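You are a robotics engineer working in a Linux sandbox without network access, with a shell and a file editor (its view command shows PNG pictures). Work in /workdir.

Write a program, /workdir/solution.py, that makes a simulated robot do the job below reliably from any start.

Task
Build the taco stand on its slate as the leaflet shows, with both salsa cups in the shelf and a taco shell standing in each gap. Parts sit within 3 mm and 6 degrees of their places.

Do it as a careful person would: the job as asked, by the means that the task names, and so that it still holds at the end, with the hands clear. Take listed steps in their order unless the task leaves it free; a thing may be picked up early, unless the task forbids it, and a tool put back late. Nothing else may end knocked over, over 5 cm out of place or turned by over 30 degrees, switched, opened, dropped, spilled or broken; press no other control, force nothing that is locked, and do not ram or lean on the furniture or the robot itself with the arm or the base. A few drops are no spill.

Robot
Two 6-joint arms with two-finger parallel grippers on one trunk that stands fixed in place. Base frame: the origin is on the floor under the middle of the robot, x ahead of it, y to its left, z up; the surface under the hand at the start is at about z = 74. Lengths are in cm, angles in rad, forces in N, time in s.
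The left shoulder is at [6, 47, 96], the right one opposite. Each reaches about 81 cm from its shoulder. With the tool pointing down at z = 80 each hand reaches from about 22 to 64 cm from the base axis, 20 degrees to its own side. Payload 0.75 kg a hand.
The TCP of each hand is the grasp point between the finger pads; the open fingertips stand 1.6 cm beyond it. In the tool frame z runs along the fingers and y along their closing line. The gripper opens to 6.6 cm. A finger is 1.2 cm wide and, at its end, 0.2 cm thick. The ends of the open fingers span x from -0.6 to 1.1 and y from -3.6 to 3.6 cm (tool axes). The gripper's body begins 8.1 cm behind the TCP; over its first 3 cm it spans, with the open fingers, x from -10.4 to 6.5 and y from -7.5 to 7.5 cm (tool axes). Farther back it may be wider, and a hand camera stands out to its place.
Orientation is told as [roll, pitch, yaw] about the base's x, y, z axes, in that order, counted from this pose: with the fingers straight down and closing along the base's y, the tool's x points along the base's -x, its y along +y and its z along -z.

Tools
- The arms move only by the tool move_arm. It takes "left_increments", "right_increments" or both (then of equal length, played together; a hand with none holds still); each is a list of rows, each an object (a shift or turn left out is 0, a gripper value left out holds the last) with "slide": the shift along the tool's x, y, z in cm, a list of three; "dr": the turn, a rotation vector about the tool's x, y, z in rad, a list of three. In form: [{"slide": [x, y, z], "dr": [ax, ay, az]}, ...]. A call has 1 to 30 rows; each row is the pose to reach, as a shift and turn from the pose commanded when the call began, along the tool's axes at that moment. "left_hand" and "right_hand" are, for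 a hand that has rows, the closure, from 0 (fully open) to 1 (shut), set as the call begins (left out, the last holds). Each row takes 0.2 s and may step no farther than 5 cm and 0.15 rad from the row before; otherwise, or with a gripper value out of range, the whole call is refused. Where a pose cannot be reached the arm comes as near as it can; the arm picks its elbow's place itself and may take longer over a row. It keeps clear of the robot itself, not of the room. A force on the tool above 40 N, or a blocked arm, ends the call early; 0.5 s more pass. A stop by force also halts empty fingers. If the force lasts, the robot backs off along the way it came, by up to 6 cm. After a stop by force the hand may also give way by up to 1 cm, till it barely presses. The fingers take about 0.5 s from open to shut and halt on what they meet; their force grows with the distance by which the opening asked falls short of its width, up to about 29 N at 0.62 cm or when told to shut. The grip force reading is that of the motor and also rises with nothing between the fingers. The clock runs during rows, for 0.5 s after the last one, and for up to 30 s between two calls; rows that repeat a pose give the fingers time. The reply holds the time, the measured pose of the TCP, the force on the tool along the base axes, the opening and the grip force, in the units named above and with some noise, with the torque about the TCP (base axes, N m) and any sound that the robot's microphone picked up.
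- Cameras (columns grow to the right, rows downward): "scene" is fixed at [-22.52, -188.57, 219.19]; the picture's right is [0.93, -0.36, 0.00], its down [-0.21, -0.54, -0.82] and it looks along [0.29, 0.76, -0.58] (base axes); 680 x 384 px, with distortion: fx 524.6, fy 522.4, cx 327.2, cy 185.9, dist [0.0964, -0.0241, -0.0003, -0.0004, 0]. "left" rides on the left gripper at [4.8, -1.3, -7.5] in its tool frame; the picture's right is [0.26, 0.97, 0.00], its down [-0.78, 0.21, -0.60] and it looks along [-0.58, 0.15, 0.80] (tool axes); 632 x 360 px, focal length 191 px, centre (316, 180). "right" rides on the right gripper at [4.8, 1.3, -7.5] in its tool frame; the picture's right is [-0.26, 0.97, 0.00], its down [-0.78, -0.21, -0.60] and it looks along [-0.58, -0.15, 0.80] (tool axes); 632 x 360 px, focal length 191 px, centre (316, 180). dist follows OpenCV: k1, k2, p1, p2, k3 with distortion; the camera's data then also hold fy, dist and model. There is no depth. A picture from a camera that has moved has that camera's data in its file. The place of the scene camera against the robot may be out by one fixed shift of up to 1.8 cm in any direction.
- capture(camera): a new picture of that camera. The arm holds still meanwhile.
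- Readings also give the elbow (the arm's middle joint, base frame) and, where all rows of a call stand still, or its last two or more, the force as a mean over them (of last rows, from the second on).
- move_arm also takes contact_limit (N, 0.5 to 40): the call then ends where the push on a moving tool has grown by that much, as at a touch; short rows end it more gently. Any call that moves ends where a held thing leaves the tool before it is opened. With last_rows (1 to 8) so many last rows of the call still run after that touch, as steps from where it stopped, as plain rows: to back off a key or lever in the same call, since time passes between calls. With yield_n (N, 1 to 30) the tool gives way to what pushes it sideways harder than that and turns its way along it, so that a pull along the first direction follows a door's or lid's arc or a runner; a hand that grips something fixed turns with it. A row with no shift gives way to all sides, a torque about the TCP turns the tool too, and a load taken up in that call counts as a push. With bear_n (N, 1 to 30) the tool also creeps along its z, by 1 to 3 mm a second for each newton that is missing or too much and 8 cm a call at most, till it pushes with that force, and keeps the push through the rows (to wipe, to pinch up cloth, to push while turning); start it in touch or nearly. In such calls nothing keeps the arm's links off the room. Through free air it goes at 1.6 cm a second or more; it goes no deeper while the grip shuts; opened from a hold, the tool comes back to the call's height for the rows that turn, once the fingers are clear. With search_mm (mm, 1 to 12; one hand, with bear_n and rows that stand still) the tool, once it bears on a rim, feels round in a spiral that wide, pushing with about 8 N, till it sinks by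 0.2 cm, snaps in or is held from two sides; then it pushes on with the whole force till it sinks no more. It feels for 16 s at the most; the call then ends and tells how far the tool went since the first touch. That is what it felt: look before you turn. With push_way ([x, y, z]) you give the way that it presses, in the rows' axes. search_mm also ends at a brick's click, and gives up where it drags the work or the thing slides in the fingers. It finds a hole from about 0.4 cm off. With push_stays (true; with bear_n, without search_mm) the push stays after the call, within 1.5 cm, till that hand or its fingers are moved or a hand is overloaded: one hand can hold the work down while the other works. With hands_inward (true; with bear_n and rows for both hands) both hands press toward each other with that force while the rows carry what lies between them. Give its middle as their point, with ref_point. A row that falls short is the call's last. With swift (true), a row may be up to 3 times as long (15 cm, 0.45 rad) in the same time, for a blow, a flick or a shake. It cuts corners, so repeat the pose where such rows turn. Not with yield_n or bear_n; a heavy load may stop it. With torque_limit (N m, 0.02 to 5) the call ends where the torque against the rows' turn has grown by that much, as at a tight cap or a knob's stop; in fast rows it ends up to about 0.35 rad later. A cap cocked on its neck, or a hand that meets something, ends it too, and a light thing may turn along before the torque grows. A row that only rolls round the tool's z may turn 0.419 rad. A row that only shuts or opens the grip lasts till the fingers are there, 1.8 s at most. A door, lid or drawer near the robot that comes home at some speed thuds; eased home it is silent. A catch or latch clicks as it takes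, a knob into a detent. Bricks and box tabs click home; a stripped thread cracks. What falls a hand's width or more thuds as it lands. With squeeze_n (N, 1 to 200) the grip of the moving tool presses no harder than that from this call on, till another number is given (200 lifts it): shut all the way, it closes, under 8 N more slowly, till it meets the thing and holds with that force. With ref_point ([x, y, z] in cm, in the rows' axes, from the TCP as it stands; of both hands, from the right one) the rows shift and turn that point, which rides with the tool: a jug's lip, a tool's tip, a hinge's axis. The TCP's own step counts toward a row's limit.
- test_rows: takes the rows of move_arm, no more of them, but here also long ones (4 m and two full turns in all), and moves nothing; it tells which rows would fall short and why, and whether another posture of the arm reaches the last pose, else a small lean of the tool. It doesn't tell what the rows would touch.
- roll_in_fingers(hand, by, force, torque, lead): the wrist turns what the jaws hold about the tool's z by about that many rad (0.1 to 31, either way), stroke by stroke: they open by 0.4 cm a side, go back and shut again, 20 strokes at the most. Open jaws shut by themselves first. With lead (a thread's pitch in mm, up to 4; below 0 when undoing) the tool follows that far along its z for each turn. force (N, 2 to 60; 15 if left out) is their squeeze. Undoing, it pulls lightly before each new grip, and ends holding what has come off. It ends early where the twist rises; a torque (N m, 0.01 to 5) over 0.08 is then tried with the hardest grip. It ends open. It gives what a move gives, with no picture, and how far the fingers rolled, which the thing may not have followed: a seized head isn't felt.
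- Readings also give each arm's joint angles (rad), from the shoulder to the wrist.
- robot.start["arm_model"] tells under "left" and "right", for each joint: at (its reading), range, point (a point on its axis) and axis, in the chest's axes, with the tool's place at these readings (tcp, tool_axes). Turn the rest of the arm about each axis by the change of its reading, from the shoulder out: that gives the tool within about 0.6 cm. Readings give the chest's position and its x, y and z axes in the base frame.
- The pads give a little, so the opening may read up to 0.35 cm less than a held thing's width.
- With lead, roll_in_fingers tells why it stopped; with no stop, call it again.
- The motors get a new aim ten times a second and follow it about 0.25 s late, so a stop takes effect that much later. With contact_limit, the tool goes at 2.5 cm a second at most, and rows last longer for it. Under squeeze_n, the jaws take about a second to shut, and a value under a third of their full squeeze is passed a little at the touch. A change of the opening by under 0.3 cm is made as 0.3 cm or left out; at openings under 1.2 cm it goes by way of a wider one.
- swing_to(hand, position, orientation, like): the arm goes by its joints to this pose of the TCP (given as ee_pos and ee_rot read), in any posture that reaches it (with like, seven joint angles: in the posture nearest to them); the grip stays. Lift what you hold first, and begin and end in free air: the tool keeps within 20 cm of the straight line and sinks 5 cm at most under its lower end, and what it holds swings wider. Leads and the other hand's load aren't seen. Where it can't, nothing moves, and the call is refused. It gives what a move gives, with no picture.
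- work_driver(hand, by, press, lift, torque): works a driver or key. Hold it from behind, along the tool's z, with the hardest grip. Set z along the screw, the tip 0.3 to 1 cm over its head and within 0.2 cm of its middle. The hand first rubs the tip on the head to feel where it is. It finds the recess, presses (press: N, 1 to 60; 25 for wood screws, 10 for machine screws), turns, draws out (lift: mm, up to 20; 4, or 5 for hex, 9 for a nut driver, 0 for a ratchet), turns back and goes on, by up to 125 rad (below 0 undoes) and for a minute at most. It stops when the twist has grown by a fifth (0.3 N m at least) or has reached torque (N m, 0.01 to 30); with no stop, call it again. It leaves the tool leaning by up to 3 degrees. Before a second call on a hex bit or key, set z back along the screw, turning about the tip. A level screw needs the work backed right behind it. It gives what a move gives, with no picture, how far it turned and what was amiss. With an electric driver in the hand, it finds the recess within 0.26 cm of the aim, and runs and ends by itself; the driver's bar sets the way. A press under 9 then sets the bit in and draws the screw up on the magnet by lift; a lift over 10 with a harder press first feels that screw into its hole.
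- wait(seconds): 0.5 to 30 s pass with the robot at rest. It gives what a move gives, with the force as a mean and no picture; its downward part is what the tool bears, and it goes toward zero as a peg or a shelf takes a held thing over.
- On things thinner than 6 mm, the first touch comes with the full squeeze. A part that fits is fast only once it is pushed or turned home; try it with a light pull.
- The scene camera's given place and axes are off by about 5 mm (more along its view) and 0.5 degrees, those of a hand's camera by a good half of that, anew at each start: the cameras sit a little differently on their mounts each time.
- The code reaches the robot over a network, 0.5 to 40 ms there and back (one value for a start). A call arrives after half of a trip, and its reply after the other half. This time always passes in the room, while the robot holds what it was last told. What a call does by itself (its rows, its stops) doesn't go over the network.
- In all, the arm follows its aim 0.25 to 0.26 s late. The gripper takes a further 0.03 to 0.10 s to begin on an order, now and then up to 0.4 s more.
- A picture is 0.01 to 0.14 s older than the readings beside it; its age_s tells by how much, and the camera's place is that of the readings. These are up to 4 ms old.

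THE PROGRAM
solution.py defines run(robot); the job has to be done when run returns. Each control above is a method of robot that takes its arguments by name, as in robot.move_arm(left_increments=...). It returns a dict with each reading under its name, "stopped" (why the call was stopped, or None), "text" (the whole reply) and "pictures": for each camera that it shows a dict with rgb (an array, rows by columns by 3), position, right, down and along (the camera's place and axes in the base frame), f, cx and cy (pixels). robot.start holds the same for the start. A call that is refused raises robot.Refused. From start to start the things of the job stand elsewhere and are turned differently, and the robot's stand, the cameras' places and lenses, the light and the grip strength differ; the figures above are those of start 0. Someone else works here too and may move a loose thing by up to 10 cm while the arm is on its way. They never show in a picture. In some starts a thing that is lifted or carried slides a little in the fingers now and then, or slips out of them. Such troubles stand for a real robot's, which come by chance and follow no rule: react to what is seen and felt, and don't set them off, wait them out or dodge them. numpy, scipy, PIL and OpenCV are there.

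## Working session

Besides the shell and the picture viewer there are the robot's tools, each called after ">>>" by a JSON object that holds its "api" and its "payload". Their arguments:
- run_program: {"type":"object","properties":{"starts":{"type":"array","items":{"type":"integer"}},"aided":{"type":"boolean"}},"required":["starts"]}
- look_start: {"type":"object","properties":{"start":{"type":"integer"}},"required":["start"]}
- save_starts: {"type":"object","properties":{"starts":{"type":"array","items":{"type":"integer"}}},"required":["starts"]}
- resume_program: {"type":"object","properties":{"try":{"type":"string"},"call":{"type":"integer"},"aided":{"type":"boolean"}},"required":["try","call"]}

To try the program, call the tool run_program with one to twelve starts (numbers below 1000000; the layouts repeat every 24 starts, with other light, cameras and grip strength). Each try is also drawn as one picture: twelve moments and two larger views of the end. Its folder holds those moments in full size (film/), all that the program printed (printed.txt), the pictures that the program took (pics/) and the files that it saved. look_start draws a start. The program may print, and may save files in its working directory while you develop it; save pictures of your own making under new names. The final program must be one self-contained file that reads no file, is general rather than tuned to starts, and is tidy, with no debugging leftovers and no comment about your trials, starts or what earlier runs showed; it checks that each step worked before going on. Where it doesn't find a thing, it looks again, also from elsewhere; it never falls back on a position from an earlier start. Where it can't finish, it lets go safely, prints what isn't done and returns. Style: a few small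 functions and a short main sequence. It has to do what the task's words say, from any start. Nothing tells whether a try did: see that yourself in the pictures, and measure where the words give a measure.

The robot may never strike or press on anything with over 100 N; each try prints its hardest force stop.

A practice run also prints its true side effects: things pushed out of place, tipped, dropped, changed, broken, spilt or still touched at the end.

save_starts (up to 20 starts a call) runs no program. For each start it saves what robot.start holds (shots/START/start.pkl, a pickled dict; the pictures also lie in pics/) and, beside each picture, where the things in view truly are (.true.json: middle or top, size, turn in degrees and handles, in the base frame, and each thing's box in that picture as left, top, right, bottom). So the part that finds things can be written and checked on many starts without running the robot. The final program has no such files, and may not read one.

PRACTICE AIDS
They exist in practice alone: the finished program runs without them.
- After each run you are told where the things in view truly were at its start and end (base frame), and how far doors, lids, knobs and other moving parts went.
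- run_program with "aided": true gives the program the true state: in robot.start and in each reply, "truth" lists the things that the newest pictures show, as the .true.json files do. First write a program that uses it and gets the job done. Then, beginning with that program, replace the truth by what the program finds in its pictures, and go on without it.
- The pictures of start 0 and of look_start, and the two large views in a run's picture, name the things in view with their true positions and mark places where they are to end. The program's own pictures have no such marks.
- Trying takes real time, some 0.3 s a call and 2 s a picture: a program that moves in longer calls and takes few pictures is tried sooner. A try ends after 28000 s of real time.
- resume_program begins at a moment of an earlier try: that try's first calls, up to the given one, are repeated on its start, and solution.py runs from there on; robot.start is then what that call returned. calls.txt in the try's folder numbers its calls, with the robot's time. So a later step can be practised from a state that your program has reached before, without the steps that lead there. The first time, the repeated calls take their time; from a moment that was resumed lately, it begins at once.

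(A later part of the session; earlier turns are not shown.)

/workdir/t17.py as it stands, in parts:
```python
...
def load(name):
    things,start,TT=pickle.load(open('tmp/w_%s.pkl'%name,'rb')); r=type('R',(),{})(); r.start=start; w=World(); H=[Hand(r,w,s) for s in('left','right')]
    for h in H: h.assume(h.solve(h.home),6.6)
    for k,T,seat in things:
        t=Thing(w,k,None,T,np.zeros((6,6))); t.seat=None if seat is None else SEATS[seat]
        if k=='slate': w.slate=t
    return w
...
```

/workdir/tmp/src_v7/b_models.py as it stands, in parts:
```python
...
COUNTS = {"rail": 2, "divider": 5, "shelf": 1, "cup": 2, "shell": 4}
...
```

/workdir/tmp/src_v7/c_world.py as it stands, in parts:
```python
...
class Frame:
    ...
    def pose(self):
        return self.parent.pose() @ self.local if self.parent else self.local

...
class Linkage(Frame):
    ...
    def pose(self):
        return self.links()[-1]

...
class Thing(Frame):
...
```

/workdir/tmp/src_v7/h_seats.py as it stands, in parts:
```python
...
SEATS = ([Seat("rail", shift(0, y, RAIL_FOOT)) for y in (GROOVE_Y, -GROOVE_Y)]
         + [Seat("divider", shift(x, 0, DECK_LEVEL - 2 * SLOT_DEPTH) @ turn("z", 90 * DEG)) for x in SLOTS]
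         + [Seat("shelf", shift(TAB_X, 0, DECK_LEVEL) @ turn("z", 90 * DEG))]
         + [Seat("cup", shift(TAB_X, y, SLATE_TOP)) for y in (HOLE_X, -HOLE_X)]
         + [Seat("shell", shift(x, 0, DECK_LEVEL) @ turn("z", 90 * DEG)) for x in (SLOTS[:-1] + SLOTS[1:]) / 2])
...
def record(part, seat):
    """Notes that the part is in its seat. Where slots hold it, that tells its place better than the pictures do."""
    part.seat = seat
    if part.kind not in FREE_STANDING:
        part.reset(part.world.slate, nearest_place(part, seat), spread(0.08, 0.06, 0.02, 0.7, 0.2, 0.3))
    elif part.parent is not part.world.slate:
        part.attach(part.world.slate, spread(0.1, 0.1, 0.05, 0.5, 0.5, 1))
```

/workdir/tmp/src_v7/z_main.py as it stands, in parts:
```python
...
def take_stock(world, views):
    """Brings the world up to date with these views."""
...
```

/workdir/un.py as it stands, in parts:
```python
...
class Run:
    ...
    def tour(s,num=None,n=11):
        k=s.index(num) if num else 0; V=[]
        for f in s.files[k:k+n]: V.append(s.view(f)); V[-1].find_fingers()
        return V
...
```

View /workdir/runs/027_start168/film.png

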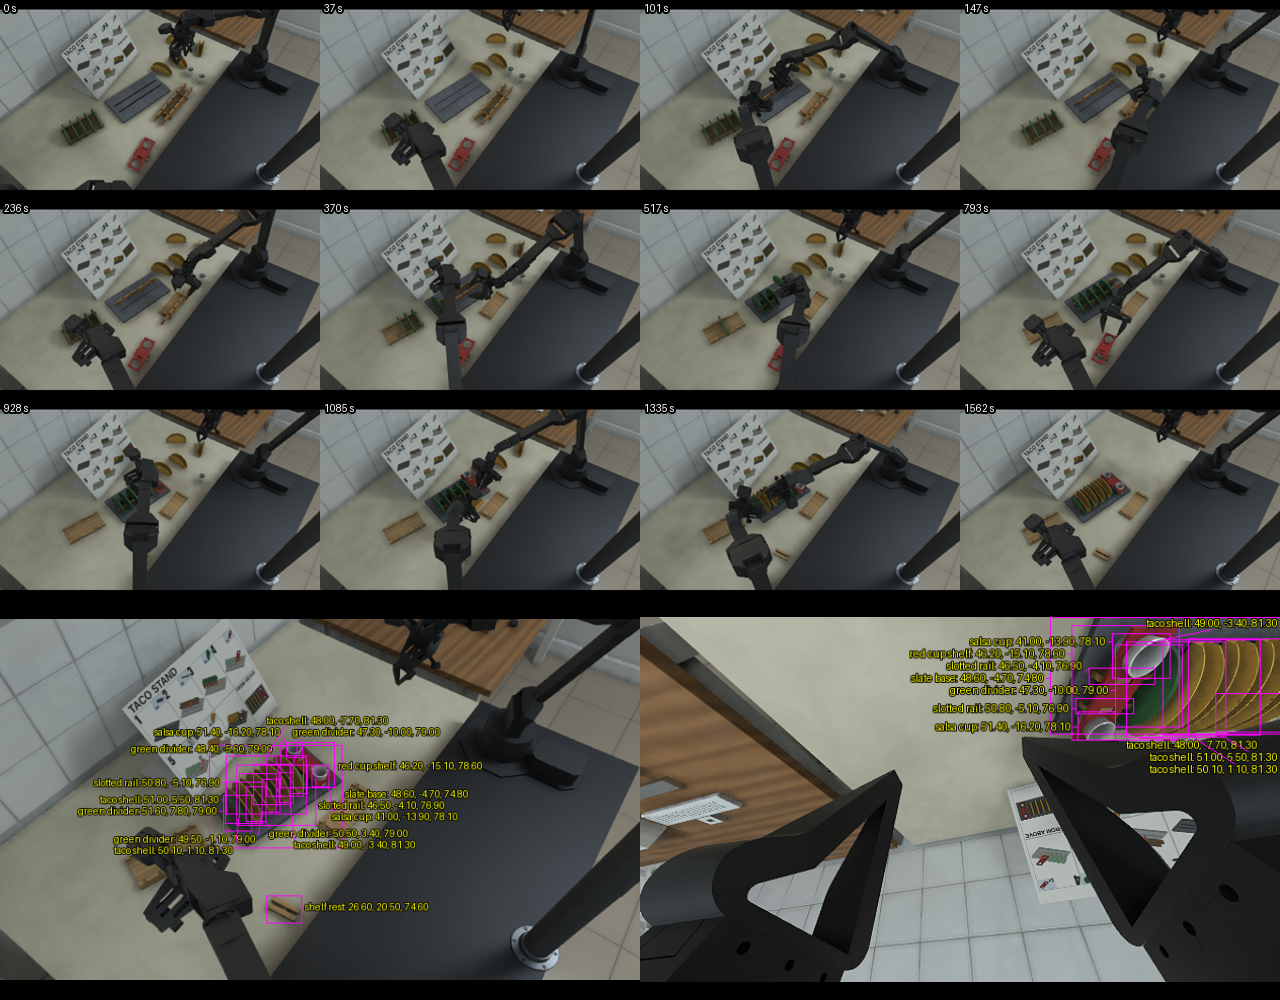

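>>> {"api": "save_starts", "payload": {"starts": [168,173]}}

```text
shots/168: start.pkl, pics/000_scene.true.json, pics/000_right.true.json, pics/000_left.true.json
shots/173: start.pkl, pics/000_scene.true.json, pics/000_right.true.json, pics/000_left.true.json
```

```bash
cd /workdir && cat rv.py un.py; cat src/d_vision.py
```

```text
"""the review pictures of an unaided run: estimated offsets of all parts from their seats"""
from un import *
def finished(d,verbose=True):
    R=Run(d); V=R.tour(); take_stock(R.w,V); w=R.w
    w.things=[t for t in w.things if t.kind not in COUNTS]
    for seat in SEATS:
        t=Thing(w,seat.kind,None,w.slate.pose()@seat.local,np.zeros((6,6))); record(t,seat)
    V=[R.view(f) for f in R.files[-4:]]
    for v in V: v.find_fingers()
    for t in loose_parts(w): t.unsettle(NUDGE_DOUBT)
    w.slate.loosen(spread(.2,.2,0,0,0,.5))
    S=Survey(V); S.study()
    for t in w.things:
        if t.seat:
            o=inverse(w.slate.pose())@t.pose(); mid=apply(o,t.shape.middle)-apply(t.seat.local,t.shape.middle)
            if verbose: print(t.kind,mid,to_twist(inverse(t.seat.local)@o)[3:]/DEG,[v.matches[t] and round(v.matches[t].quality,2) for v in V])
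    print('slate',w.slate.middle(),np.degrees(np.arctan2(w.slate.pose()[1,0],w.slate.pose()[0,0])))
    return R,V
if __name__=='__main__':
    for d in sys.argv[1:]:
        print(d); R,V=finished(d)
        ims=[draw(v.recall(),[t for t in R.w.things if t.kind in('cup','shelf')],2) for v in V]
        cv2.imwrite('tmp/ov.png',np.vstack([np.hstack(ims[:2]),np.hstack(ims[2:])])[::1,::1])
"""replay of an unaided run from its pictures (needs shots/N/start.pkl)"""
from rp import *
import json,lib
def cam(p): return pose_of(np.c_[p['right'],p['down'],p['along']],p['position'])
class Run:
    def __init__(s,d):
        s.d='runs/'+d; n=d.split('start')[1]; s.start=pickle.load(open(f'shots/{n}/start.pkl','rb'))
        s.mount={k:inverse(tool_reading(s.start,k))@cam(s.start['pictures'][k]) for k in('left','right')}
        s.files=sorted((f for f in glob.glob(s.d+'/pics/*.png') if '/000_' not in f),key=lambda f:int(f.split('/')[-1].split('_')[0]))
        s.w=World(); s.H={k:Hand(s,s.w,k) for k in('left','right')}
    def reply(s,h,T,width=6.6):
        return {h.side+'_ee_pos':T[:3,3],h.side+'_ee_rot':Rotation.from_matrix((T@inverse(TOOL_DOWN))[:3,:3]).as_euler('xyz'),h.side+'_gripper_width':width,h.side+'_wrist_force':[0,0,0]}
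    def view(s,f,width=6.6):
        side=f.split('_')[-1][:-4]; h=s.H[side]; p=json.load(open(f[:-4]+'.json')); p['file']=f
        h.read(s.reply(h,cam(p)@inverse(s.mount[side]),width)); h.other.read(s.reply(h.other,h.other.home)); return View(h,logs.pic(p))
    def index(s,num): return [int(f.split('/')[-1].split('_')[0]) for f in s.files].index(num)
    def tour(s,num=None,n=11):
        k=s.index(num) if num else 0; V=[]
        for f in s.files[k:k+n]: V.append(s.view(f)); V[-1].find_fingers()
        return V
    def show(s,kind=None):
        for t in s.w.things:
            if kind in(None,t.kind): print('   ',t.kind,t.middle(),'yaw %.0f'%np.degrees(np.arctan2(t.pose()[1,0],t.pose()[0,0])),'z',t.pose()[:3,2],t.seat is not None)


# ---------------------------------------------------------------- matching models to a picture

Edges = namedtuple("Edges", "points pixels normals contrast")
Match = namedtuple("Match", "twist information quality count")
TO_PAINT = np.array([[0, 1, 0], [1, -1, 0], [0, -1, 1.0]])
CHROMA_WEIGHT = np.array([1, 2.5, 2.5])
MODEL_DOUBT = spread(0.015, 0.015, 0.015, 0.08, 0.08, 0.08)
GROUP_DOUBT = spread(0.15, 0.15, 0.15, 1, 1, 1)
GOOD_MATCH = defaultdict(lambda: 0.42, cup=0.36, rail=0.28, slate=0.47)
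WEAK_MATCH = 0.3


def project(camera, points):
    local = apply(inverse(camera), points)
    return CENTRE + FOCAL * local[..., :2] / local[..., 2:].clip(0.5)


def rays_through(camera, pixels):
    return unit(np.c_[(pixels - CENTRE) / FOCAL, np.ones(len(pixels))] @ camera[:3, :3].T)


def in_picture(pixels, border=3):
    return np.all((pixels > border) & (pixels < PICTURE - 1 - border), -1)


def cast(bodies, origin, rays):
    """The distance to the first of the bodies along each ray, and the paint seen there."""
    nearest, paint = np.full(len(rays), np.inf), np.zeros((len(rays), 3))
    for shape, T in bodies:
        towards = apply(T, shape.middle) - origin
        near = np.flatnonzero(towards @ towards - (rays @ towards) ** 2 < shape.radius ** 2)
        for solid in shape.solids if len(near) else []:
            index, distance, upward = solid.hit(T, origin, rays[near])
            closer = distance < nearest[near[index]]
            index = near[index[closer]]
            top, side = solid.paint[:2]
            nearest[index], paint[index] = distance[closer], solid.paint[1:]
            paint[index, 0] += (top - side) * upward[closer].clip(0)
    return nearest, paint


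def robot_distance(hulls, origin, rays):
    return np.min([hull.entry(T, origin, rays, margin) for hull, T, margin in hulls], 0)


def outline_points(shape, T, origin, most):
    """Evenly spread points on those edges of a body that may show, with the edges' directions."""
    ends, faces = apply(T, shape.edges[:, :2]), shape.edges[:, 2:] @ T[:3, :3].T
    facing = np.sum((origin - ends[:, :1]) * faces, 2) > 0
    ends = ends[facing.any(1) & ((np.sum(faces[:, 0] * faces[:, 1], 1) < 0.9) | ~facing.all(1))]
    sizes = np.r_[0, np.cumsum(FOCAL * norm(unit(ends[:, 1] - origin) - unit(ends[:, 0] - origin)))]
    place = np.interp(np.arange(1, sizes[-1], max(2.5, sizes[-1] / most)), sizes, np.arange(len(sizes)))
    ends = ends[place.astype(int)]
    return ends[:, 0] + (place % 1)[:, None] * (ends[:, 1] - ends[:, 0]), unit(ends[:, 1] - ends[:, 0])


def visible_edges(camera, targets, bodies, hulls):
    """Where the camera should see edges of the targets, and the change of paint across them."""
    origin = camera[:3, 3]
    points, ways = map(np.concatenate, zip(*(outline_points(*body, origin, 900 / len(targets) ** 0.5) for body in targets)))
    pixels = project(camera, points)
    keep = in_picture(pixels) & ((points - origin) @ camera[:3, 2] > 1)
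    points, ways, pixels = points[keep], ways[keep], pixels[keep]
    rays = unit(points - origin)
    keep = np.minimum(cast(bodies, origin, rays)[0], robot_distance(hulls, origin, rays)) > norm(points - origin) - 0.05
    points, ways, pixels = points[keep], ways[keep], pixels[keep]
    normals = unit(project(camera, points + 0.01 * ways) - pixels)[:, ::-1] * [1, -1]
    sides = [cast(bodies, origin, rays_through(camera, pixels + way * 0.8 * normals))[1] for way in (1, -1)]
    contrast = (sides[0] - sides[1]) * CHROMA_WEIGHT
    return Edges(*(values[norm(contrast) > 0.15] for values in (points, pixels, normals, contrast)))


def edge_jacobian(camera, frame, edges):
    """How far each edge moves along its normal, in pixels, with a twist of the frame."""
    local = apply(inverse(camera), edges.points)
    slope = np.c_[edges.normals, -np.sum(edges.normals * local[:, :2], 1) / local[:, 2]] * FOCAL / local[:, 2:]
    slope = slope @ camera[:3, :3].T @ frame[:3, :3]
    return np.c_[slope, np.cross(apply(inverse(frame), edges.points), slope)]


def edge_response(rgb, edges, reach, window):
    """Across each edge in half pixels: the strength of the expected change of paint, and a score from 0 to 1."""
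    line = edges.pixels[:, None] + edges.normals[:, None] * np.arange(-reach - 1, reach + 1.1, 0.5)[:, None]
    beside = edges.normals[:, None, ::-1] * [1, -1]
    colour = sum(cv2.remap(rgb, (line + k * beside).astype(np.float32), None, cv2.INTER_LINEAR,
                           borderMode=cv2.BORDER_REPLICATE) for k in (-1, 0, 1)) / 3
    change = (colour[:, 4:] - colour[:, :-4]) / (cv2.blur(colour, (window, 1))[:, 2:-2] + 6) @ TO_PAINT.T * CHROMA_WEIGHT
    strength = np.sum(change * unit(edges.contrast)[:, None], 2).clip(0)
    agreement = strength ** 2 / (np.sum(change ** 2, 2) + 1e-4)
    return strength, strength / (strength + 0.08 + 0.05 * norm(edges.contrast)[:, None]) * agreement


def coarse_step(rgb, edges, J, twist, doubt, leeway, blur):
    """Searches widely for the twist that brings most edges onto matching ones in the picture."""
    reach = int(min(4 * blur + 2, 45))
    score = cv2.GaussianBlur(edge_response(rgb, edges, reach, 13)[1], (0, 1), blur / 2 + 0.6)
    random, mean, strictness = np.random.default_rng(0), np.zeros(6), np.linalg.inv(doubt)
    for _ in range(6):
        steps = mean + random.standard_normal((700, 6)) @ np.linalg.cholesky(leeway).T
        columns = np.clip(np.rint(2 * (steps @ J.T + reach)).astype(int), 0, 4 * reach)
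        unlikely = np.sum((twist + steps) @ strictness * (twist + steps), 1)
        best = steps[np.argsort(0.002 * unlikely - score[np.arange(len(J)), columns].mean(1))[:50]]
        mean, leeway = best.mean(0), 1.3 * np.cov(best.T) + 0.02 * leeway
    return mean


def fine_step(rgb, edges, J, twist, doubt):
    """Least squares onto the nearest matching edges."""
    strength, score = edge_response(rgb, edges, 4, 41)
    before, here, after = strength[:, :-2], strength[:, 1:-1], strength[:, 2:]
    places = np.arange(-3.5, 3.6, 0.5) + 0.25 * ((before - after) / (before - 2 * here + after - 1e-9)).clip(-1, 1)
    peaks = score[:, 1:-1] * ((here >= before) & (here > after))
    step, strictness, rows = np.zeros(6), np.linalg.inv(doubt), np.arange(len(J))
    for width in (2.0, 1.5, 1.0, 1.0, 1.0):
        weights = peaks * np.exp(-0.5 * ((places - (J @ step)[:, None]) / width) ** 2)
        weight, place = weights.max(1), places[rows, weights.argmax(1)]
        information = J.T @ (J * weight[:, None])
        step = np.linalg.solve(information + strictness, J.T @ (weight * place) - strictness @ twist)
    return step, information, np.average(weight, weights=norm(edges.contrast).clip(0, 1) ** 2)


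def match_edges(rgb, camera, frame, doubt, edges_after):
    """Finds the twist of a frame that fits the picture; edges_after(motion) gives the edges that ride with it."""
    twist, leeway, found = np.zeros(6), doubt, None
    for _ in range(7):
        moved = frame @ from_twist(twist)
        edges = edges_after(moved @ inverse(frame))
        count = len(edges.points)
        if count < 15:
            return None
        edges = Edges(*(values[::count // 300 + 1] for values in edges))
        J = edge_jacobian(camera, moved, edges)
        blur = np.sqrt(np.mean(np.sum(J @ leeway * J, 1)))
        if blur > 1.3 and not found:
            step = coarse_step(rgb, edges, J, twist, doubt, leeway, blur)
            leeway = np.linalg.inv(np.linalg.inv(leeway) + J.T @ J / len(J) * 40 / blur ** 2)
            twist = to_twist(from_twist(twist) @ from_twist(step))
            continue
        step, information, quality = fine_step(rgb, edges, J, twist, doubt)
        twist = to_twist(from_twist(twist) @ from_twist(step))
        found = Match(twist, information, quality, count)
        if np.std(J @ step) < 0.4:
            break
    return found


def range_doubt(camera, shape, pose):
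    """A small thing that looks a little larger or smaller than its model would pass for nearer or farther."""
    sight = np.r_[apply(inverse(pose), camera[:3, 3]) - shape.middle, 0, 0, 0] * 0.03 / shape.radius
    return np.outer(sight, sight)


def convinces(found, kind):
    """A weak match will do where it finds the thing about where it was expected."""
    weak = min(WEAK_MATCH, 0.82 * GOOD_MATCH[kind])
    return bool(found and found.quality > (weak if norm(found.twist[:3]) < 0.7 else GOOD_MATCH[kind]))


class View:
    """A picture of a hand camera, with the readings of both arms at its time."""

    def __init__(self, hand, picture):
        self.hand, self.world, self.rgb = hand, hand.world, picture["rgb"].astype(np.float32)
        self.readings = [(h, h.joints, h.opening) for h in self.world.hands]
        self.matches = {}
        self.settle()

    def recall(self):
        for hand, joints, opening in self.readings:
            hand.assume(joints, opening)
        self.settle()
        return self

    def settle(self):
        self.camera = self.hand.camera.pose()
        self.hulls = [(hull, T, 0.12) for hull, T in self.hand.hulls()[:4]] + [
            (hull, T, 0.4) for hand in self.world.hands if hand is not self.hand for hull, T in hand.hulls()]

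    def match(self, frame, targets, others, doubt):
        def edges_after(motion):
            moved = [(shape, motion @ T) for shape, T in targets]
            return visible_edges(self.camera, moved, moved + others, self.hulls)
        return match_edges(self.rgb, self.camera, frame, doubt, edges_after)

    def refine(self, things, model_doubt):
        """Matches things that move with the first of them, and takes a good match into the world."""
        G, doubt = self.world.relation(things[0], self.hand.camera)
        doubt += model_doubt + range_doubt(self.camera, *things[0].body())
        others = [thing.body() for thing in self.world.without(*things)]
        found = self.match(things[0].pose(), [thing.body() for thing in things], others, doubt)
        if convinces(found, things[-1].kind):
            self.world.absorb(G, doubt, found.twist, found.information)
            self.settle()
        return found

    def study(self, things=None):
        """Goes through the things in view, the surest and largest first."""
        def rank(thing):
            doubt = self.world.relation(thing, self.hand.camera)[1]
            seen = in_picture(project(self.camera, thing.points()[::20])).mean()
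            return -seen * thing.shape.radius / np.sqrt(np.trace(doubt[:3, :3]) + 25 * np.trace(doubt[3:, 3:]))
        for thing in sorted(things or [thing for thing in self.world.things if thing.kind != "leaflet"], key=rank):
            riders = self.world.riders(thing)
            if riders and np.trace(self.world.relation(thing, self.hand.camera)[1]) > 0.2:
                self.refine([thing] + riders, GROUP_DOUBT)
            self.matches[thing] = self.refine([thing], MODEL_DOUBT)
        return self

    def shows(self, thing):
        return convinces(self.matches.get(thing), thing.kind)

    def find_fingers(self):
        """Finds how the camera sits on its mount, from the outline of the fingers."""
        tool = self.hand.tool.pose()

        def edges_after(motion):
            parts = []
            for frame in finger_frames(self.hand.opening):
                corners = apply(motion @ tool @ frame, FINGER[0].corners)
                pixels = project(self.camera, corners)
                ring = ConvexHull(pixels).vertices
                for a, b in zip(ring, np.roll(ring, -1)):
                    tip, root = sorted((a, b))
                    if tip < 4 and norm(pixels[a] - pixels[b]) > 8:
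                        points = corners[tip] + np.linspace(0.1, 0.7, 20 if root >= 4 else 6)[:, None] * (corners[root] - corners[tip])
                        outward = unit(pixels[b] - pixels[a])[::-1] * [1, -1]
                        parts.append((points, project(self.camera, points), np.tile(outward, (len(points), 1)),
                                      np.tile([1.0, 0, 0], (len(points), 1))))
            return Edges(*map(np.concatenate, zip(*parts)))
        G, doubt = self.world.relation(self.hand.tool, self.hand.camera)
        found = match_edges(self.rgb, self.camera, tool, doubt + MODEL_DOUBT, edges_after)
        if found and found.quality > 0.5:
            self.world.absorb(G, doubt + MODEL_DOUBT, found.twist, found.information)
            self.settle()
        return found
```

```bash
cd /workdir && export OMP_NUM_THREADS=1 && python rv.py 027_start168 027_start173 2>&1 | cut -c1-160; sed -n '/^def study/,$p' src/f_find.py | head -60; grep -n "class Survey" -A32 src/f_find.py
```

```text
027_start168
Traceback (most recent call last):
  File "/workdir/rv.py", line 21, in <module>
    print(d); R,V=finished(d)
                  ~~~~~~~~^^^
  File "/workdir/rv.py", line 12, in finished
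    S=Survey(V); S.study()
                 ^^^^^^^
AttributeError: 'Survey' object has no attribute 'study'
def study(views):
    """Matches the known things to pictures that were taken one after another."""
    for view in views:
        view.recall().study()
    for view in views:
        view.recall()
    for hand in views[0].world.hands:
        hand.read(hand.reply)


class Survey:
    """Several views, in which things are sought by colour and then confirmed by their edges."""

    def __init__(self, views):
        self.views, self.world = views, views[0].world
        study(views)
        self.maps = [colour_maps(view) for view in views]

    def confirm(self, guess, members):
        """Fits the members (shape and place within the guess) to the views that show most of them, in two rounds."""
        others, pose = [thing.body() for thing in self.world.things], guess.pose
        axes = adjoint(inverse(pose) @ shift(*apply(pose, members[0][0].middle)))
        doubt, view_doubt = (axes @ doubt @ axes.T for doubt in (guess.doubt, guess.view_doubt))

        def bodies():
            return [(shape, pose @ local) for shape, local in members]

        def shown(view):
            edges = visible_edges(view.camera, bodies(), bodies() + others, view.hulls)
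            return len(edges.points) / norm(view.camera[:3, 3] - pose[:3, 3])
        views = sorted(self.views, key=shown)[:-5:-1]
        for _ in range(2):
            matched, count = 0, 1
            for view in views:
                if found := view.match(pose, bodies(), others, doubt + view_doubt):
                    matched, count = matched + found.quality * found.count, count + found.count
                    if found.quality > WEAK_MATCH:
                        pose = pose @ from_twist(doubt @ np.linalg.solve(doubt + view_doubt, found.twist))
                        doubt = doubt - doubt @ np.linalg.solve(np.eye(6) + found.information @ (doubt + view_doubt), found.information) @ doubt
            if matched / count < 0.8 * WEAK_MATCH:
                break
        return guess._replace(pose=pose, quality=matched / count, score=guess.score * (matched - CHANCE_MATCH * count))

    def plausible(self, kind, pose):
        """Whether a thing there would neither float, nor sink into the table, nor be one that is known."""
        points, middle = apply(pose, SHAPES[kind].points), apply(pose, SHAPES[kind].middle)
        return kind == "slate" or (points[:, 2].min() > TABLE_Z - 0.45 and drop_height(relief_of(self.world), points) < 0.8
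                                   and all(norm(middle - thing.middle()) > 2.2 for thing in self.world.all(kind)))

    def best(self, kind, batches, places=(EYE,), support=None):
        """Tries batches of guesses at parts, which may be at places on a support. Gives the one that explains most edges."""
        members = [(SHAPES[kind], place) for place in places] + ([(SHAPES[support], EYE)] if support else [])
        best = None
        for batch in batches:
            for guess in batch:
                fit = self.confirm(guess, members)
                if VERBOSE: print('  cand', '%.0f %.2f' % (fit.score, fit.quality), guess.score, self.plausible(support or kind, fit.pose), apply(fit.pose, SHAPES[kind].middle), 'x', fit.pose[:3, 0], 'z', fit.pose[:3, 2])  # dev
                if fit.quality > GOOD_MATCH[kind] and fit.score > (best.score if best else 0) and self.plausible(support or kind, fit.pose):
                    best = fit
            if best and best.quality > 1.3 * GOOD_MATCH[kind]:
148:class Survey:
149-    """Several views, in which things are sought by colour and then confirmed by their edges."""
150-
151-    def __init__(self, views):
152-        self.views, self.world = views, views[0].world
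153-        study(views)
154-        self.maps = [colour_maps(view) for view in views]
155-
156-    def confirm(self, guess, members):
157-        """Fits the members (shape and place within the guess) to the views that show most of them, in two rounds."""
158-        others, pose = [thing.body() for thing in self.world.things], guess.pose
159-        axes = adjoint(inverse(pose) @ shift(*apply(pose, members[0][0].middle)))
160-        doubt, view_doubt = (axes @ doubt @ axes.T for doubt in (guess.doubt, guess.view_doubt))
161-
162-        def bodies():
163-            return [(shape, pose @ local) for shape, local in members]
164-
165-        def shown(view):
166-            edges = visible_edges(view.camera, bodies(), bodies() + others, view.hulls)
167-            return len(edges.points) / norm(view.camera[:3, 3] - pose[:3, 3])
168-        views = sorted(self.views, key=shown)[:-5:-1]
169-        for _ in range(2):
170-            matched, count = 0, 1
171-            for view in views:
172-                if found := view.match(pose, bodies(), others, doubt + view_doubt):
173-                    matched, count = matched + found.quality * found.count, count + found.count
174-                    if found.quality > WEAK_MATCH:
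175-                        pose = pose @ from_twist(doubt @ np.linalg.solve(doubt + view_doubt, found.twist))
176-                        doubt = doubt - doubt @ np.linalg.solve(np.eye(6) + found.information @ (doubt + view_doubt), found.information) @ doubt
177-            if matched / count < 0.8 * WEAK_MATCH:
178-                break
179-        return guess._replace(pose=pose, quality=matched / count, score=guess.score * (matched - CHANCE_MATCH * count))
180-
```

```bash
cd /workdir && export OMP_NUM_THREADS=1 && sed -i 's/S=Survey(V); S.study()/study(V); study(V)/' rv.py && python rv.py 027_start173 027_start168 2>&1 | cut -c1-160
```

```text
027_start173
rail [0.08 0.   0.01] [ 0.12 -0.05 -0.09] [np.float64(0.56), None, np.float64(0.59), np.float64(0.57)]
rail [-0.04 -0.   -0.  ] [ 0.17 -0.14  0.05] [np.float64(0.32), np.float64(0.44), np.float64(0.43), np.float64(0.51)]
divider [-0.02  0.07 -0.  ] [-0.06 -0.    0.09] [np.float64(0.5), np.float64(0.54), None, None]
divider [ 0.  0. -0.] [ 0. -0. -0.] [np.float64(0.25), None, np.float64(0.21), None]
divider [-0.03  0.07  0.  ] [-0.44  0.01  0.01] [np.float64(0.14), None, np.float64(0.39), None]
divider [0.08 0.09 0.  ] [0.45 0.02 0.05] [np.float64(0.36), None, np.float64(0.24), None]
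divider [0.08 0.03 0.02] [ 0.46  0.02 -0.02] [np.float64(0.43), None, np.float64(0.31), np.float64(0.67)]
shelf [-0.02  0.07 -0.01] [ 0.45 -0.05 -0.21] [np.float64(0.61), np.float64(0.62), np.float64(0.57), np.float64(0.56)]
cup [-0.01  0.06  0.03] [ 0.04 -0.15  0.25] [None, np.float64(0.57), np.float64(0.61), np.float64(0.65)]
cup [-0.1   0.13  0.04] [0.55 0.17 1.47] [np.float64(0.56), np.float64(0.62), np.float64(0.63), np.float64(0.62)]
shell [0.01 0.05 0.04] [ 0.76  0.48 -0.14] [np.float64(0.38), np.float64(0.57), np.float64(0.57), np.float64(0.75)]
shell [0.04 0.01 0.04] [ 0.09  0.68 -0.45] [np.float64(0.33), np.float64(0.57), np.float64(0.4), np.float64(0.75)]
shell [-0.07  0.16  0.02] [0.83 0.77 0.36] [np.float64(0.31), np.float64(0.61), np.float64(0.44), np.float64(0.69)]
shell [0.04 0.08 0.03] [-0.29  0.55  0.44] [np.float64(0.46), np.float64(0.57), np.float64(0.32), np.float64(0.63)]
slate [45.02 -0.97 74.8 ] -89.95502248119134
027_start168
rail [-0.03  0.02  0.  ] [ 0.34 -0.04 -0.02] [np.float64(0.55), np.float64(0.56), np.float64(0.55), np.float64(0.62)]
rail [ 0.   -0.01  0.  ] [ 0.27 -0.01  0.06] [np.float64(0.39), np.float64(0.46), np.float64(0.38), np.float64(0.49)]
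divider [-0.07 -0.02  0.01] [-0.12  0.01 -0.03] [np.float64(0.58), np.float64(0.51), None, None]
divider [-0.06 -0.02  0.  ] [-0.52  0.    0.05] [np.float64(0.33), None, np.float64(0.31), None]
divider [ 0.09 -0.01 -0.  ] [ 0.35 -0.    0.2 ] [np.float64(0.35), None, np.float64(0.21), None]
divider [0.04 0.02 0.  ] [ 0.35  0.01 -0.06] [np.float64(0.48), None, np.float64(0.26), None]
divider [-0.02  0.    0.01] [ 0.27 -0.02 -0.18] [np.float64(0.47), None, np.float64(0.32), np.float64(0.63)]
shelf [-0.06  0.04  0.  ] [ 0.91 -0.03 -0.06] [np.float64(0.61), np.float64(0.63), np.float64(0.54), np.float64(0.53)]
cup [-0.07  0.06  0.  ] [-0.04 -0.02 -0.33] [np.float64(0.63), None, np.float64(0.59), np.float64(0.65)]
cup [0.05 0.05 0.02] [ 0.71 -0.12  0.94] [np.float64(0.59), np.float64(0.6), np.float64(0.64), np.float64(0.62)]
shell [ 0.02 -0.01  0.07] [ 0.28  0.48 -0.77] [np.float64(0.48), np.float64(0.55), np.float64(0.58), np.float64(0.81)]
shell [-0.03  0.08  0.08] [ 0.6   0.86 -0.57] [np.float64(0.44), np.float64(0.6), np.float64(0.46), np.float64(0.71)]
shell [0.05 0.03 0.05] [0.43 0.23 0.58] [np.float64(0.37), np.float64(0.66), np.float64(0.45), np.float64(0.65)]
shell [-0.1   0.08  0.06] [ 0.35  0.08 -0.11] [np.float64(0.53), np.float64(0.53), np.float64(0.3), np.float64(0.62)]
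slate [48.79 -4.19 74.85] -103.49814380538277
```

```bash
cd /workdir && export OMP_NUM_THREADS=1 && python - <<'E'
import json,glob
S=set()
for f in glob.glob('shots/*/pics/000_left.json')+glob.glob('shots/*/pics/000_right.json')+glob.glob('runs/027*/pics/006*.json'):
    p=json.load(open(f)); S.add(tuple((k,str(p[k])) for k in p if k not in('position','right','down','along','age_s','file')))
for s in list(S)[:8]: print(s)
print(len(S))
E
cat src/b_models.py; cat fin.py
```

```text
(('f', '191.2'), ('cx', '316.0'), ('cy', '180.0'))
1


# ---------------------------------------------------------------- the parts
# Each has its origin in the middle of its foot and x along its length.

TABLE_Z = 74.0
SLATE_TOP, GROOVE_DEPTH, GROOVE_Y = 1.6, 0.8, 2.2
RAIL_TOP, TAB_X, TAB_TOP = 3.4, 10.8, 4.2
SLOTS = -12.8 + 4.6 * np.arange(5)
SLOT_DEPTH = 1.3
HOLE_X = 5.32
SHELL_FOOT, SHELL_HEIGHT, SHELL_LEAN = 0.91, 6.14, 0.126
UPRIGHT = turn("x", 90 * DEG)
WOOD = (-0.7, -1.2, 0.17, -0.25)


def slate_solids():
    grooves = [rectangle(14.1, 0.45, y=y)[::-1] for y in (-GROOVE_Y, GROOVE_Y)]
    return [Prism([rectangle(16, 8.5)] + grooves, 0, SLATE_TOP, (-0.39, -1.4, -0.06, 0.15)),
            Prism([rectangle(15, 4)], 0.1, SLATE_TOP - GROOVE_DEPTH, (-1.5, -1.5, -0.06, 0.15))]


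def rail_solids():
    tab = [(TAB_X + 1.2, RAIL_TOP), (TAB_X + 1.2, TAB_TOP - 0.2), (TAB_X + 1.0, TAB_TOP),
           (TAB_X - 1.0, TAB_TOP), (TAB_X - 1.2, TAB_TOP - 0.2), (TAB_X - 1.2, RAIL_TOP)]
    slots = [p for x in SLOTS[::-1] for p in notch(x, 0.35, RAIL_TOP, -SLOT_DEPTH, 0.2)]
    outline = [(-14, 0.2), (-13.8, 0), (13.8, 0), (14, 0.2), (14, RAIL_TOP)] + tab + slots + [(-14, RAIL_TOP)]
    return [Prism([outline], -0.4, 0.4, (-0.17, -0.85, 0.22, -0.3), UPRIGHT)]


def divider_solids():
    notches = [p for x in (-GROOVE_Y, GROOVE_Y) for p in notch(x, 0.46, 0, SLOT_DEPTH, 0.22)]
    outline = [(-5.6, 0)] + notches + [(5.6, 0)] + arch(5.6, 1.2, 6.8)
    return [Prism([outline], -0.3, 0.3, (-0.5, -1.0, -0.55, -0.32), UPRIGHT)]


def shelf_solids():
    holes = [loop[::-1] for s in (-1, 1) for loop in (rectangle(0.48, 1.26, s * GROOVE_Y), circle(2.1, s * HOLE_X))]
    return [Prism([rectangle(8, 2.8)] + holes, 0, 0.8, (-0.92, -1.5, 0.88, 0.03))]


def cup_solids():
    """Stacked rings. The inside gets darker toward the floor."""
    def ring(outer, inner, low, high, paint):
        return Prism([circle(outer), circle(inner)[::-1]], low, high, paint)
    white = (0, 0, -0.03, 0.04)
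    solids = [ring(2.06, 1.82, 4.98, 5.08, (0.1, 0, -0.04, 0.08)), Prism([circle(1.385)], 0, 0.1, white),
              Prism([circle(1.375)], 0.1, 0.33, (-1.3, -1.3, -0.04, 0.08))]
    for k in range(6):
        radius, low, shade = 1.6 + 0.106 * k, 0.83 * k, 0.12 * (k - 5)
        solids += [ring(radius, radius - 0.21, low, low + 0.83, white),
                   ring(radius - 0.21, radius - 0.26 if k else 1.385, low, low + 0.83, (shade, shade, -0.04, 0.08))]
    return solids


def shell_solids():
    paint = (-0.3, -0.68, 0.2, -0.55)
    wall = [(-6.38, 0), (6.38, 0)] + arch(6.38, 1.3, SHELL_HEIGHT / np.cos(SHELL_LEAN), 1.76)
    stand = shift(y=-SHELL_FOOT) @ turn("x", 90 * DEG + SHELL_LEAN)
    return [Prism([wall], -0.18, 0, paint, turn("z", angle) @ stand) for angle in (0, np.pi)] + [
        Prism([rectangle(6.38, SHELL_FOOT - 0.1)], 0, 0.18, (-0.68, -0.68, 0.2, -0.55))]


def rack_solids(half_x, half_y, bar_x):
    return [Prism([rectangle(half_x, half_y)], 0, 0.6, WOOD)] + [
        Prism([rectangle(0.5, half_y, x)], 0.6, 1.7, WOOD) for x in (-bar_x, bar_x)]


def rest_solids():
    return [Prism([rectangle(0.58, 3.6, x)], 0, 1.2, (-0.4, -1.0, 0.17, -0.25)) for x in (-1, 1)]


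def leaflet_solids():
    return [Prism([rectangle(21, 15.1, y=15.1)], -0.4, 0, (0, 0, -0.05, 0.13), turn("x", 61 * DEG))]


class Shape:
    """A body of several solids. Its rests are the faces that it can lie on, each a normal and a distance from the middle."""

    def __init__(self, solids):
        self.solids = solids
        self.edges = np.concatenate([solid.edges() for solid in solids])
        points = np.concatenate([solid.points(0.5) for solid in solids])
        self.points = points[np.unique((points / 0.35).round(), axis=0, return_index=True)[1]]
        self.corners = np.array(box(*zip(points.min(0), points.max(0))))
        self.middle = self.corners.mean(0)
        self.radius = norm(self.corners[0] - self.middle)
        self.hull = Hull(self.corners)
        self.feet = self.corners[::2] * [0.7, 0.7, 0]
        faces = ConvexHull(points - self.middle).equations * [1, 1, 1, -1]
        self.rests = faces[np.all(faces[:, :3] * faces[:, 3:] @ faces[:, :3].T < faces[:, 3] + 1e-3, 1)]


SHAPES = {kind: Shape(solids) for kind, solids in {
    "slate": slate_solids(), "rail": rail_solids(), "divider": divider_solids(), "shelf": shelf_solids(),
    "cup": cup_solids(), "shell": shell_solids(), "rail rack": rack_solids(9, 3.7, 7.5),
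    "divider rack": rack_solids(5, 9.2, 4.1), "shelf rest": rest_solids(), "leaflet": leaflet_solids()}.items()}

COUNTS = {"rail": 2, "divider": 5, "shelf": 1, "cup": 2, "shell": 4}
STOCK = {"rail rack": ("rail", [shift(0, y, 0.6) for y in (-2.1, 2.1)]),
         "divider rack": ("divider", [shift(0, 3.8 * k, 0.6) for k in range(-2, 3)]),
         "shelf rest": ("shelf", [shift(z=1.2)])}


# ---------------------------------------------------------------- the robot

SHOULDERS = {"left": np.array([6, 47, 96.0]), "right": np.array([6, -47, 96.0])}
ELBOW, FOREARM, WRIST_TO_TCP = (5.955, 0, 30), 30.0, 19.97
UPPER_ARM, UPPER_BEND = np.hypot(ELBOW[0], ELBOW[2]), np.arctan2(ELBOW[0], ELBOW[2])
JOINT_LOW = np.array([-2.9, -1.7, UPPER_BEND + 0.24, -2.9, 0.22, -2.9])
JOINT_HIGH = np.array([2.9, 1.17, 2.9, 2.9, 2.1, 2.9])
JOINT_AXES = (2, 1, 1, 2, 1, 2)
TOOL_DOWN = turn("y", np.pi)
FULL_OPENING = 6.6
FINGER_TIP = np.array([0.33, 0, 1.73])
FINGER_END = box((-0.15, 0.82), (0, 0.24), (1.73,)) + [
    (-2.05, 0.53, -3.6), (1.7, 0.53, -3.6), (-1.7, 2.52, -3.6), (1.9, 2.52, -3.6)]
FINGER = [Hull(FINGER_END), Hull(FINGER_END[4:] + box((-2.6, 2.6), (0.55, 2.55), (-4.8, -5.8)) + box((-1.5, 1.5), (0.55, 2.55), (-8.1,)))]
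PALM = [Hull(box((-2.4, 2.4), (-7.5, 7.5), (-8.1, -12.5))), Hull(box((-10.5, -2), (-2.4, 2.4), (-9.5, -15))),
        Hull(box((2, 6.5), (-2.6, 2.6), (-7.6, -11))), Hull(box((-3, 3), (-3.5, 3.5), (-12.5, -23)))]
FOREARM_HULL = Hull(box((-3.5, 3.5), (-3.5, 3.5), (-3, FOREARM)))
DECK = Hull(box((0, 18), (-70, 70), (75, 83.5)))
MOUNTS = {side: turn("z", way * 14.82 * DEG) @ shift(5, 0, -7.4) @ turn("y", -36.65 * DEG) @ turn("z", 90 * DEG)
          for side, way in (("left", -1), ("right", 1))}
FOCAL, CENTRE, PICTURE = 191.2, np.array([315.5, 179.5]), np.array([632, 360])


def link_frames(side, joints):
    """The frame of each link; the last one is the tool's."""
    steps = [shift(*SHOULDERS[side]), EYE, shift(*ELBOW), shift(z=FOREARM), EYE, shift(z=WRIST_TO_TCP)]
    frames = [EYE]
    for step, axis, angle in zip(steps, JOINT_AXES, joints):
        frames.append(frames[-1] @ step @ turn("xyz"[axis], angle))
    return frames[1:]


def solve_joints(side, tool):
    """The joint angles for one tool pose or many, with a straight arm where it lies too far away."""
    x, y, z = (tool[..., :3, 3] - WRIST_TO_TCP * tool[..., :3, 2] - SHOULDERS[side]).T
    bend = np.arccos(np.clip((x * x + y * y + z * z - UPPER_ARM ** 2 - FOREARM ** 2) / (2 * UPPER_ARM * FOREARM), -1, 1))
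    waist = np.arctan2(y, x)
    lift = (np.arctan2(np.hypot(x, y), z) - UPPER_BEND
            - np.arctan2(FOREARM * np.sin(bend), UPPER_ARM + FOREARM * np.cos(bend)))
    M = turn("y", -lift - bend - UPPER_BEND) @ turn("z", -waist) @ tool
    return np.array([waist, lift, bend + UPPER_BEND, np.arctan2(M[..., 1, 2], M[..., 0, 2]),
                     np.arccos(np.clip(M[..., 2, 2], -1, 1)), np.arctan2(M[..., 2, 1], -M[..., 2, 0])]).T


def joint_lags(side, joints):
    """How far the command runs ahead of each joint: to bear the arm's weight, and to beat friction."""
    links = np.array(link_frames(side, joints))
    at, axes = links[:, :3, 3], links[range(6), :3, JOINT_AXES]
    gripper = at[3] + links[5, :3, :3] @ [-0.6, 0, 8]
    moments = [0.775 * at[2] + 0.375 * at[3] + 0.85 * gripper - 2 * at[1], 0.85 * (gripper - at[3])]
    shoulder, wrist = 0.0981 * np.sum(np.cross(moments, [0, 0, -1]) * axes[[1, 3]], 1)
    return (np.array([0, 0.13 - 0.18 * shoulder, 0, -1.13 * wrist, 0, 0]) * DEG,
            np.array([0.12, 0.56 + 0.08 * shoulder, 0.33, 0.16, 0.14, 0.16]) * DEG)


def finger_frames(opening):
    return [np.diag([1, way, 1, 1.0]) @ shift(y=opening / 2) for way in (1, -1)]


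def gripper_hulls(tool, opening):
    return ([(hull, tool @ frame) for frame in finger_frames(opening) for hull in FINGER]
            + [(hull, tool) for hull in PALM])


def tool_reading(reply, side):
    return shift(*reply[side + "_ee_pos"]) @ pose_of(
        Rotation.from_euler("xyz", reply[side + "_ee_rot"]).as_matrix(), (0, 0, 0)) @ TOOL_DOWN
"""true final offsets in the slate frame (x along, y across), with the slate's yaw refined"""
from lib import *
import pickle,sys,glob
np.set_printoptions(precision=2,suppress=True,linewidth=220,floatmode='fixed',sign=' ')
KIND={'slate base':'slate','slotted rail':'rail','green divider':'divider','red cup shelf':'shelf','salsa cup':'cup','taco shell':'shell'}
def final(d):
    L=pickle.load(open(d+'/log.pkl','rb')); seen=[]
    for n,kw,r in L[::-1]:
        for t in r.get('truth') or []:
            if t['name'] in KIND and not any(s['name']==t['name'] and norm(np.subtract(s['centre'],t['centre']))<1.5 for s in seen): seen.append(t)
    S=[t for t in seen if t['name']=='slate base'][0]; best=None
    for dy in np.linspace(-.5,.5,21):
        P=shift(*S['centre'][:2],74)@turn('z',(S['yaw']+dy)*DEG); P=P@turn('z',np.pi*(P[1,0]>0)); E=[]
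        for seat in SEATS:
            mid=apply(seat.local,SHAPES[seat.kind].middle); E.append(min((apply(inverse(P),np.array(t['centre']))-mid for t in seen if KIND[t['name']]==seat.kind),key=norm))
        E=np.array(E); c=np.var(E[2:8,1])+(dy/10)**2*.3
        if best is None or c<best[0]: best=(c,E,P)
    return best[1:]
if __name__=='__main__':
    A=[]
    for d in sys.argv[1:]:
        E,P=final(d); E[norm(E)>1]=np.nan; A.append(E)
        print(d[-7:],'x',(E[:,0]*100).round().astype(int).clip(-99,99),'y',(E[:,1]*100).round().astype(int).clip(-99,99),'max %.2f'%np.nanmax(norm(E[:,:2])))
    A=np.array(A)
    for k in(0,1,2): print('mean',np.nanmean(A[...,k],0)); print('std ',np.nanstd(A[...,k],0))
```

>>> {"api": "save_starts", "payload": {"starts": [156,157,158,160,161,162,163,165,167,169,170,171,172,174,175,176,177,178,179]}}

```text
shots/156: start.pkl, pics/000_scene.true.json, pics/000_right.true.json, pics/000_left.true.json
shots/157: start.pkl, pics/000_scene.true.json, pics/000_right.true.json, pics/000_left.true.json
shots/158: start.pkl, pics/000_scene.true.json, pics/000_right.true.json, pics/000_left.true.json
shots/160: start.pkl, pics/000_scene.true.json, pics/000_right.true.json, pics/000_left.true.json
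shots/161: start.pkl, pics/000_scene.true.json, pics/000_right.true.json, pics/000_left.true.json
shots/162: start.pkl, pics/000_scene.true.json, pics/000_right.true.json, pics/000_left.true.json
shots/163: start.pkl, pics/000_scene.true.json, pics/000_right.true.json, pics/000_left.true.json
shots/165: start.pkl, pics/000_scene.true.json, pics/000_right.true.json, pics/000_left.true.json
shots/167: start.pkl, pics/000_scene.true.json, pics/000_right.true.json, pics/000_left.true.json
shots/169: start.pkl, pics/000_scene.true.json, pics/000_right.true.json, pics/000_left.true.json
shots/170: start.pkl, pics/000_scene.true.json, pics/000_right.true.json, pics/000_left.true.json
shots/171: start.pkl, pics/000_scene.true.json, pics/000_right.true.json, pics/000_left.true.json
shots/172: start.pkl, pics/000_scene.true.json, pics/000_right.true.json, pics/000_left.true.json
shots/174: start.pkl, pics/000_scene.true.json, pics/000_right.true.json, pics/000_left.true.json
shots/175: start.pkl, pics/000_scene.true.json, pics/000_right.true.json, pics/000_left.true.json
shots/176: start.pkl, pics/000_scene.true.json, pics/000_right.true.json, pics/000_left.true.json
shots/177: start.pkl, pics/000_scene.true.json, pics/000_right.true.json, pics/000_left.true.json
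shots/178: start.pkl, pics/000_scene.true.json, pics/000_right.true.json, pics/000_left.true.json
shots/179: start.pkl, pics/000_scene.true.json, pics/000_right.true.json, pics/000_left.true.json
```

```bash
cd /workdir && export OMP_NUM_THREADS=1 && cat > reg.py <<'E'
"""replays the review pictures of unaided runs; keeps a state from which the review can be repeated quickly"""
from un import *
import sys,os
def prepared(d):
    R=Run(d); V=R.tour(); take_stock(R.w,V); w=R.w
    w.things=[t for t in w.things if t.kind not in COUNTS]
    for seat in SEATS:
        t=Thing(w,seat.kind,None,w.slate.pose()@seat.local,np.zeros((6,6))); record(t,seat)
    return R
if __name__=='__main__':
    os.makedirs('tmp/reg',exist_ok=True)
    for d in sys.argv[1:]:
        R=prepared(d); 
        for t in R.w.things:
            t.shape=None; t.seat=None if t.seat is None else [k for k,s in enumerate(SEATS) if s is t.seat][0]
        for t in R.w.frames:
            if hasattr(t,'shape'): t.shape=None
        pickle.dump(R,open('tmp/reg/'+d+'.pkl','wb')); print(d,flush=True)
E
(python reg.py $(cd runs; ls -d 023_*) > tmp/a.txt 2>&1 & python reg.py $(cd runs; ls -d 027_*) > tmp/b.txt 2>&1; wait); tail -n 3 tmp/a.txt tmp/b.txt; ls runs/023_start160/pics | tail -n 30 | grep png | tr '\n' ' '
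```

```text
==> tmp/a.txt <==
023_start165
023_start166
023_start167

==> tmp/b.txt <==
027_start177
027_start178
027_start179
618_right.png 621_left.png 622_right.png 624_left.png 625_right.png 628_left.png 629_right.png 633_left.png 634_right.png 643_left.png 644_right.png 651_left.png 654_left.png 657_right.png 659_right.png 
```

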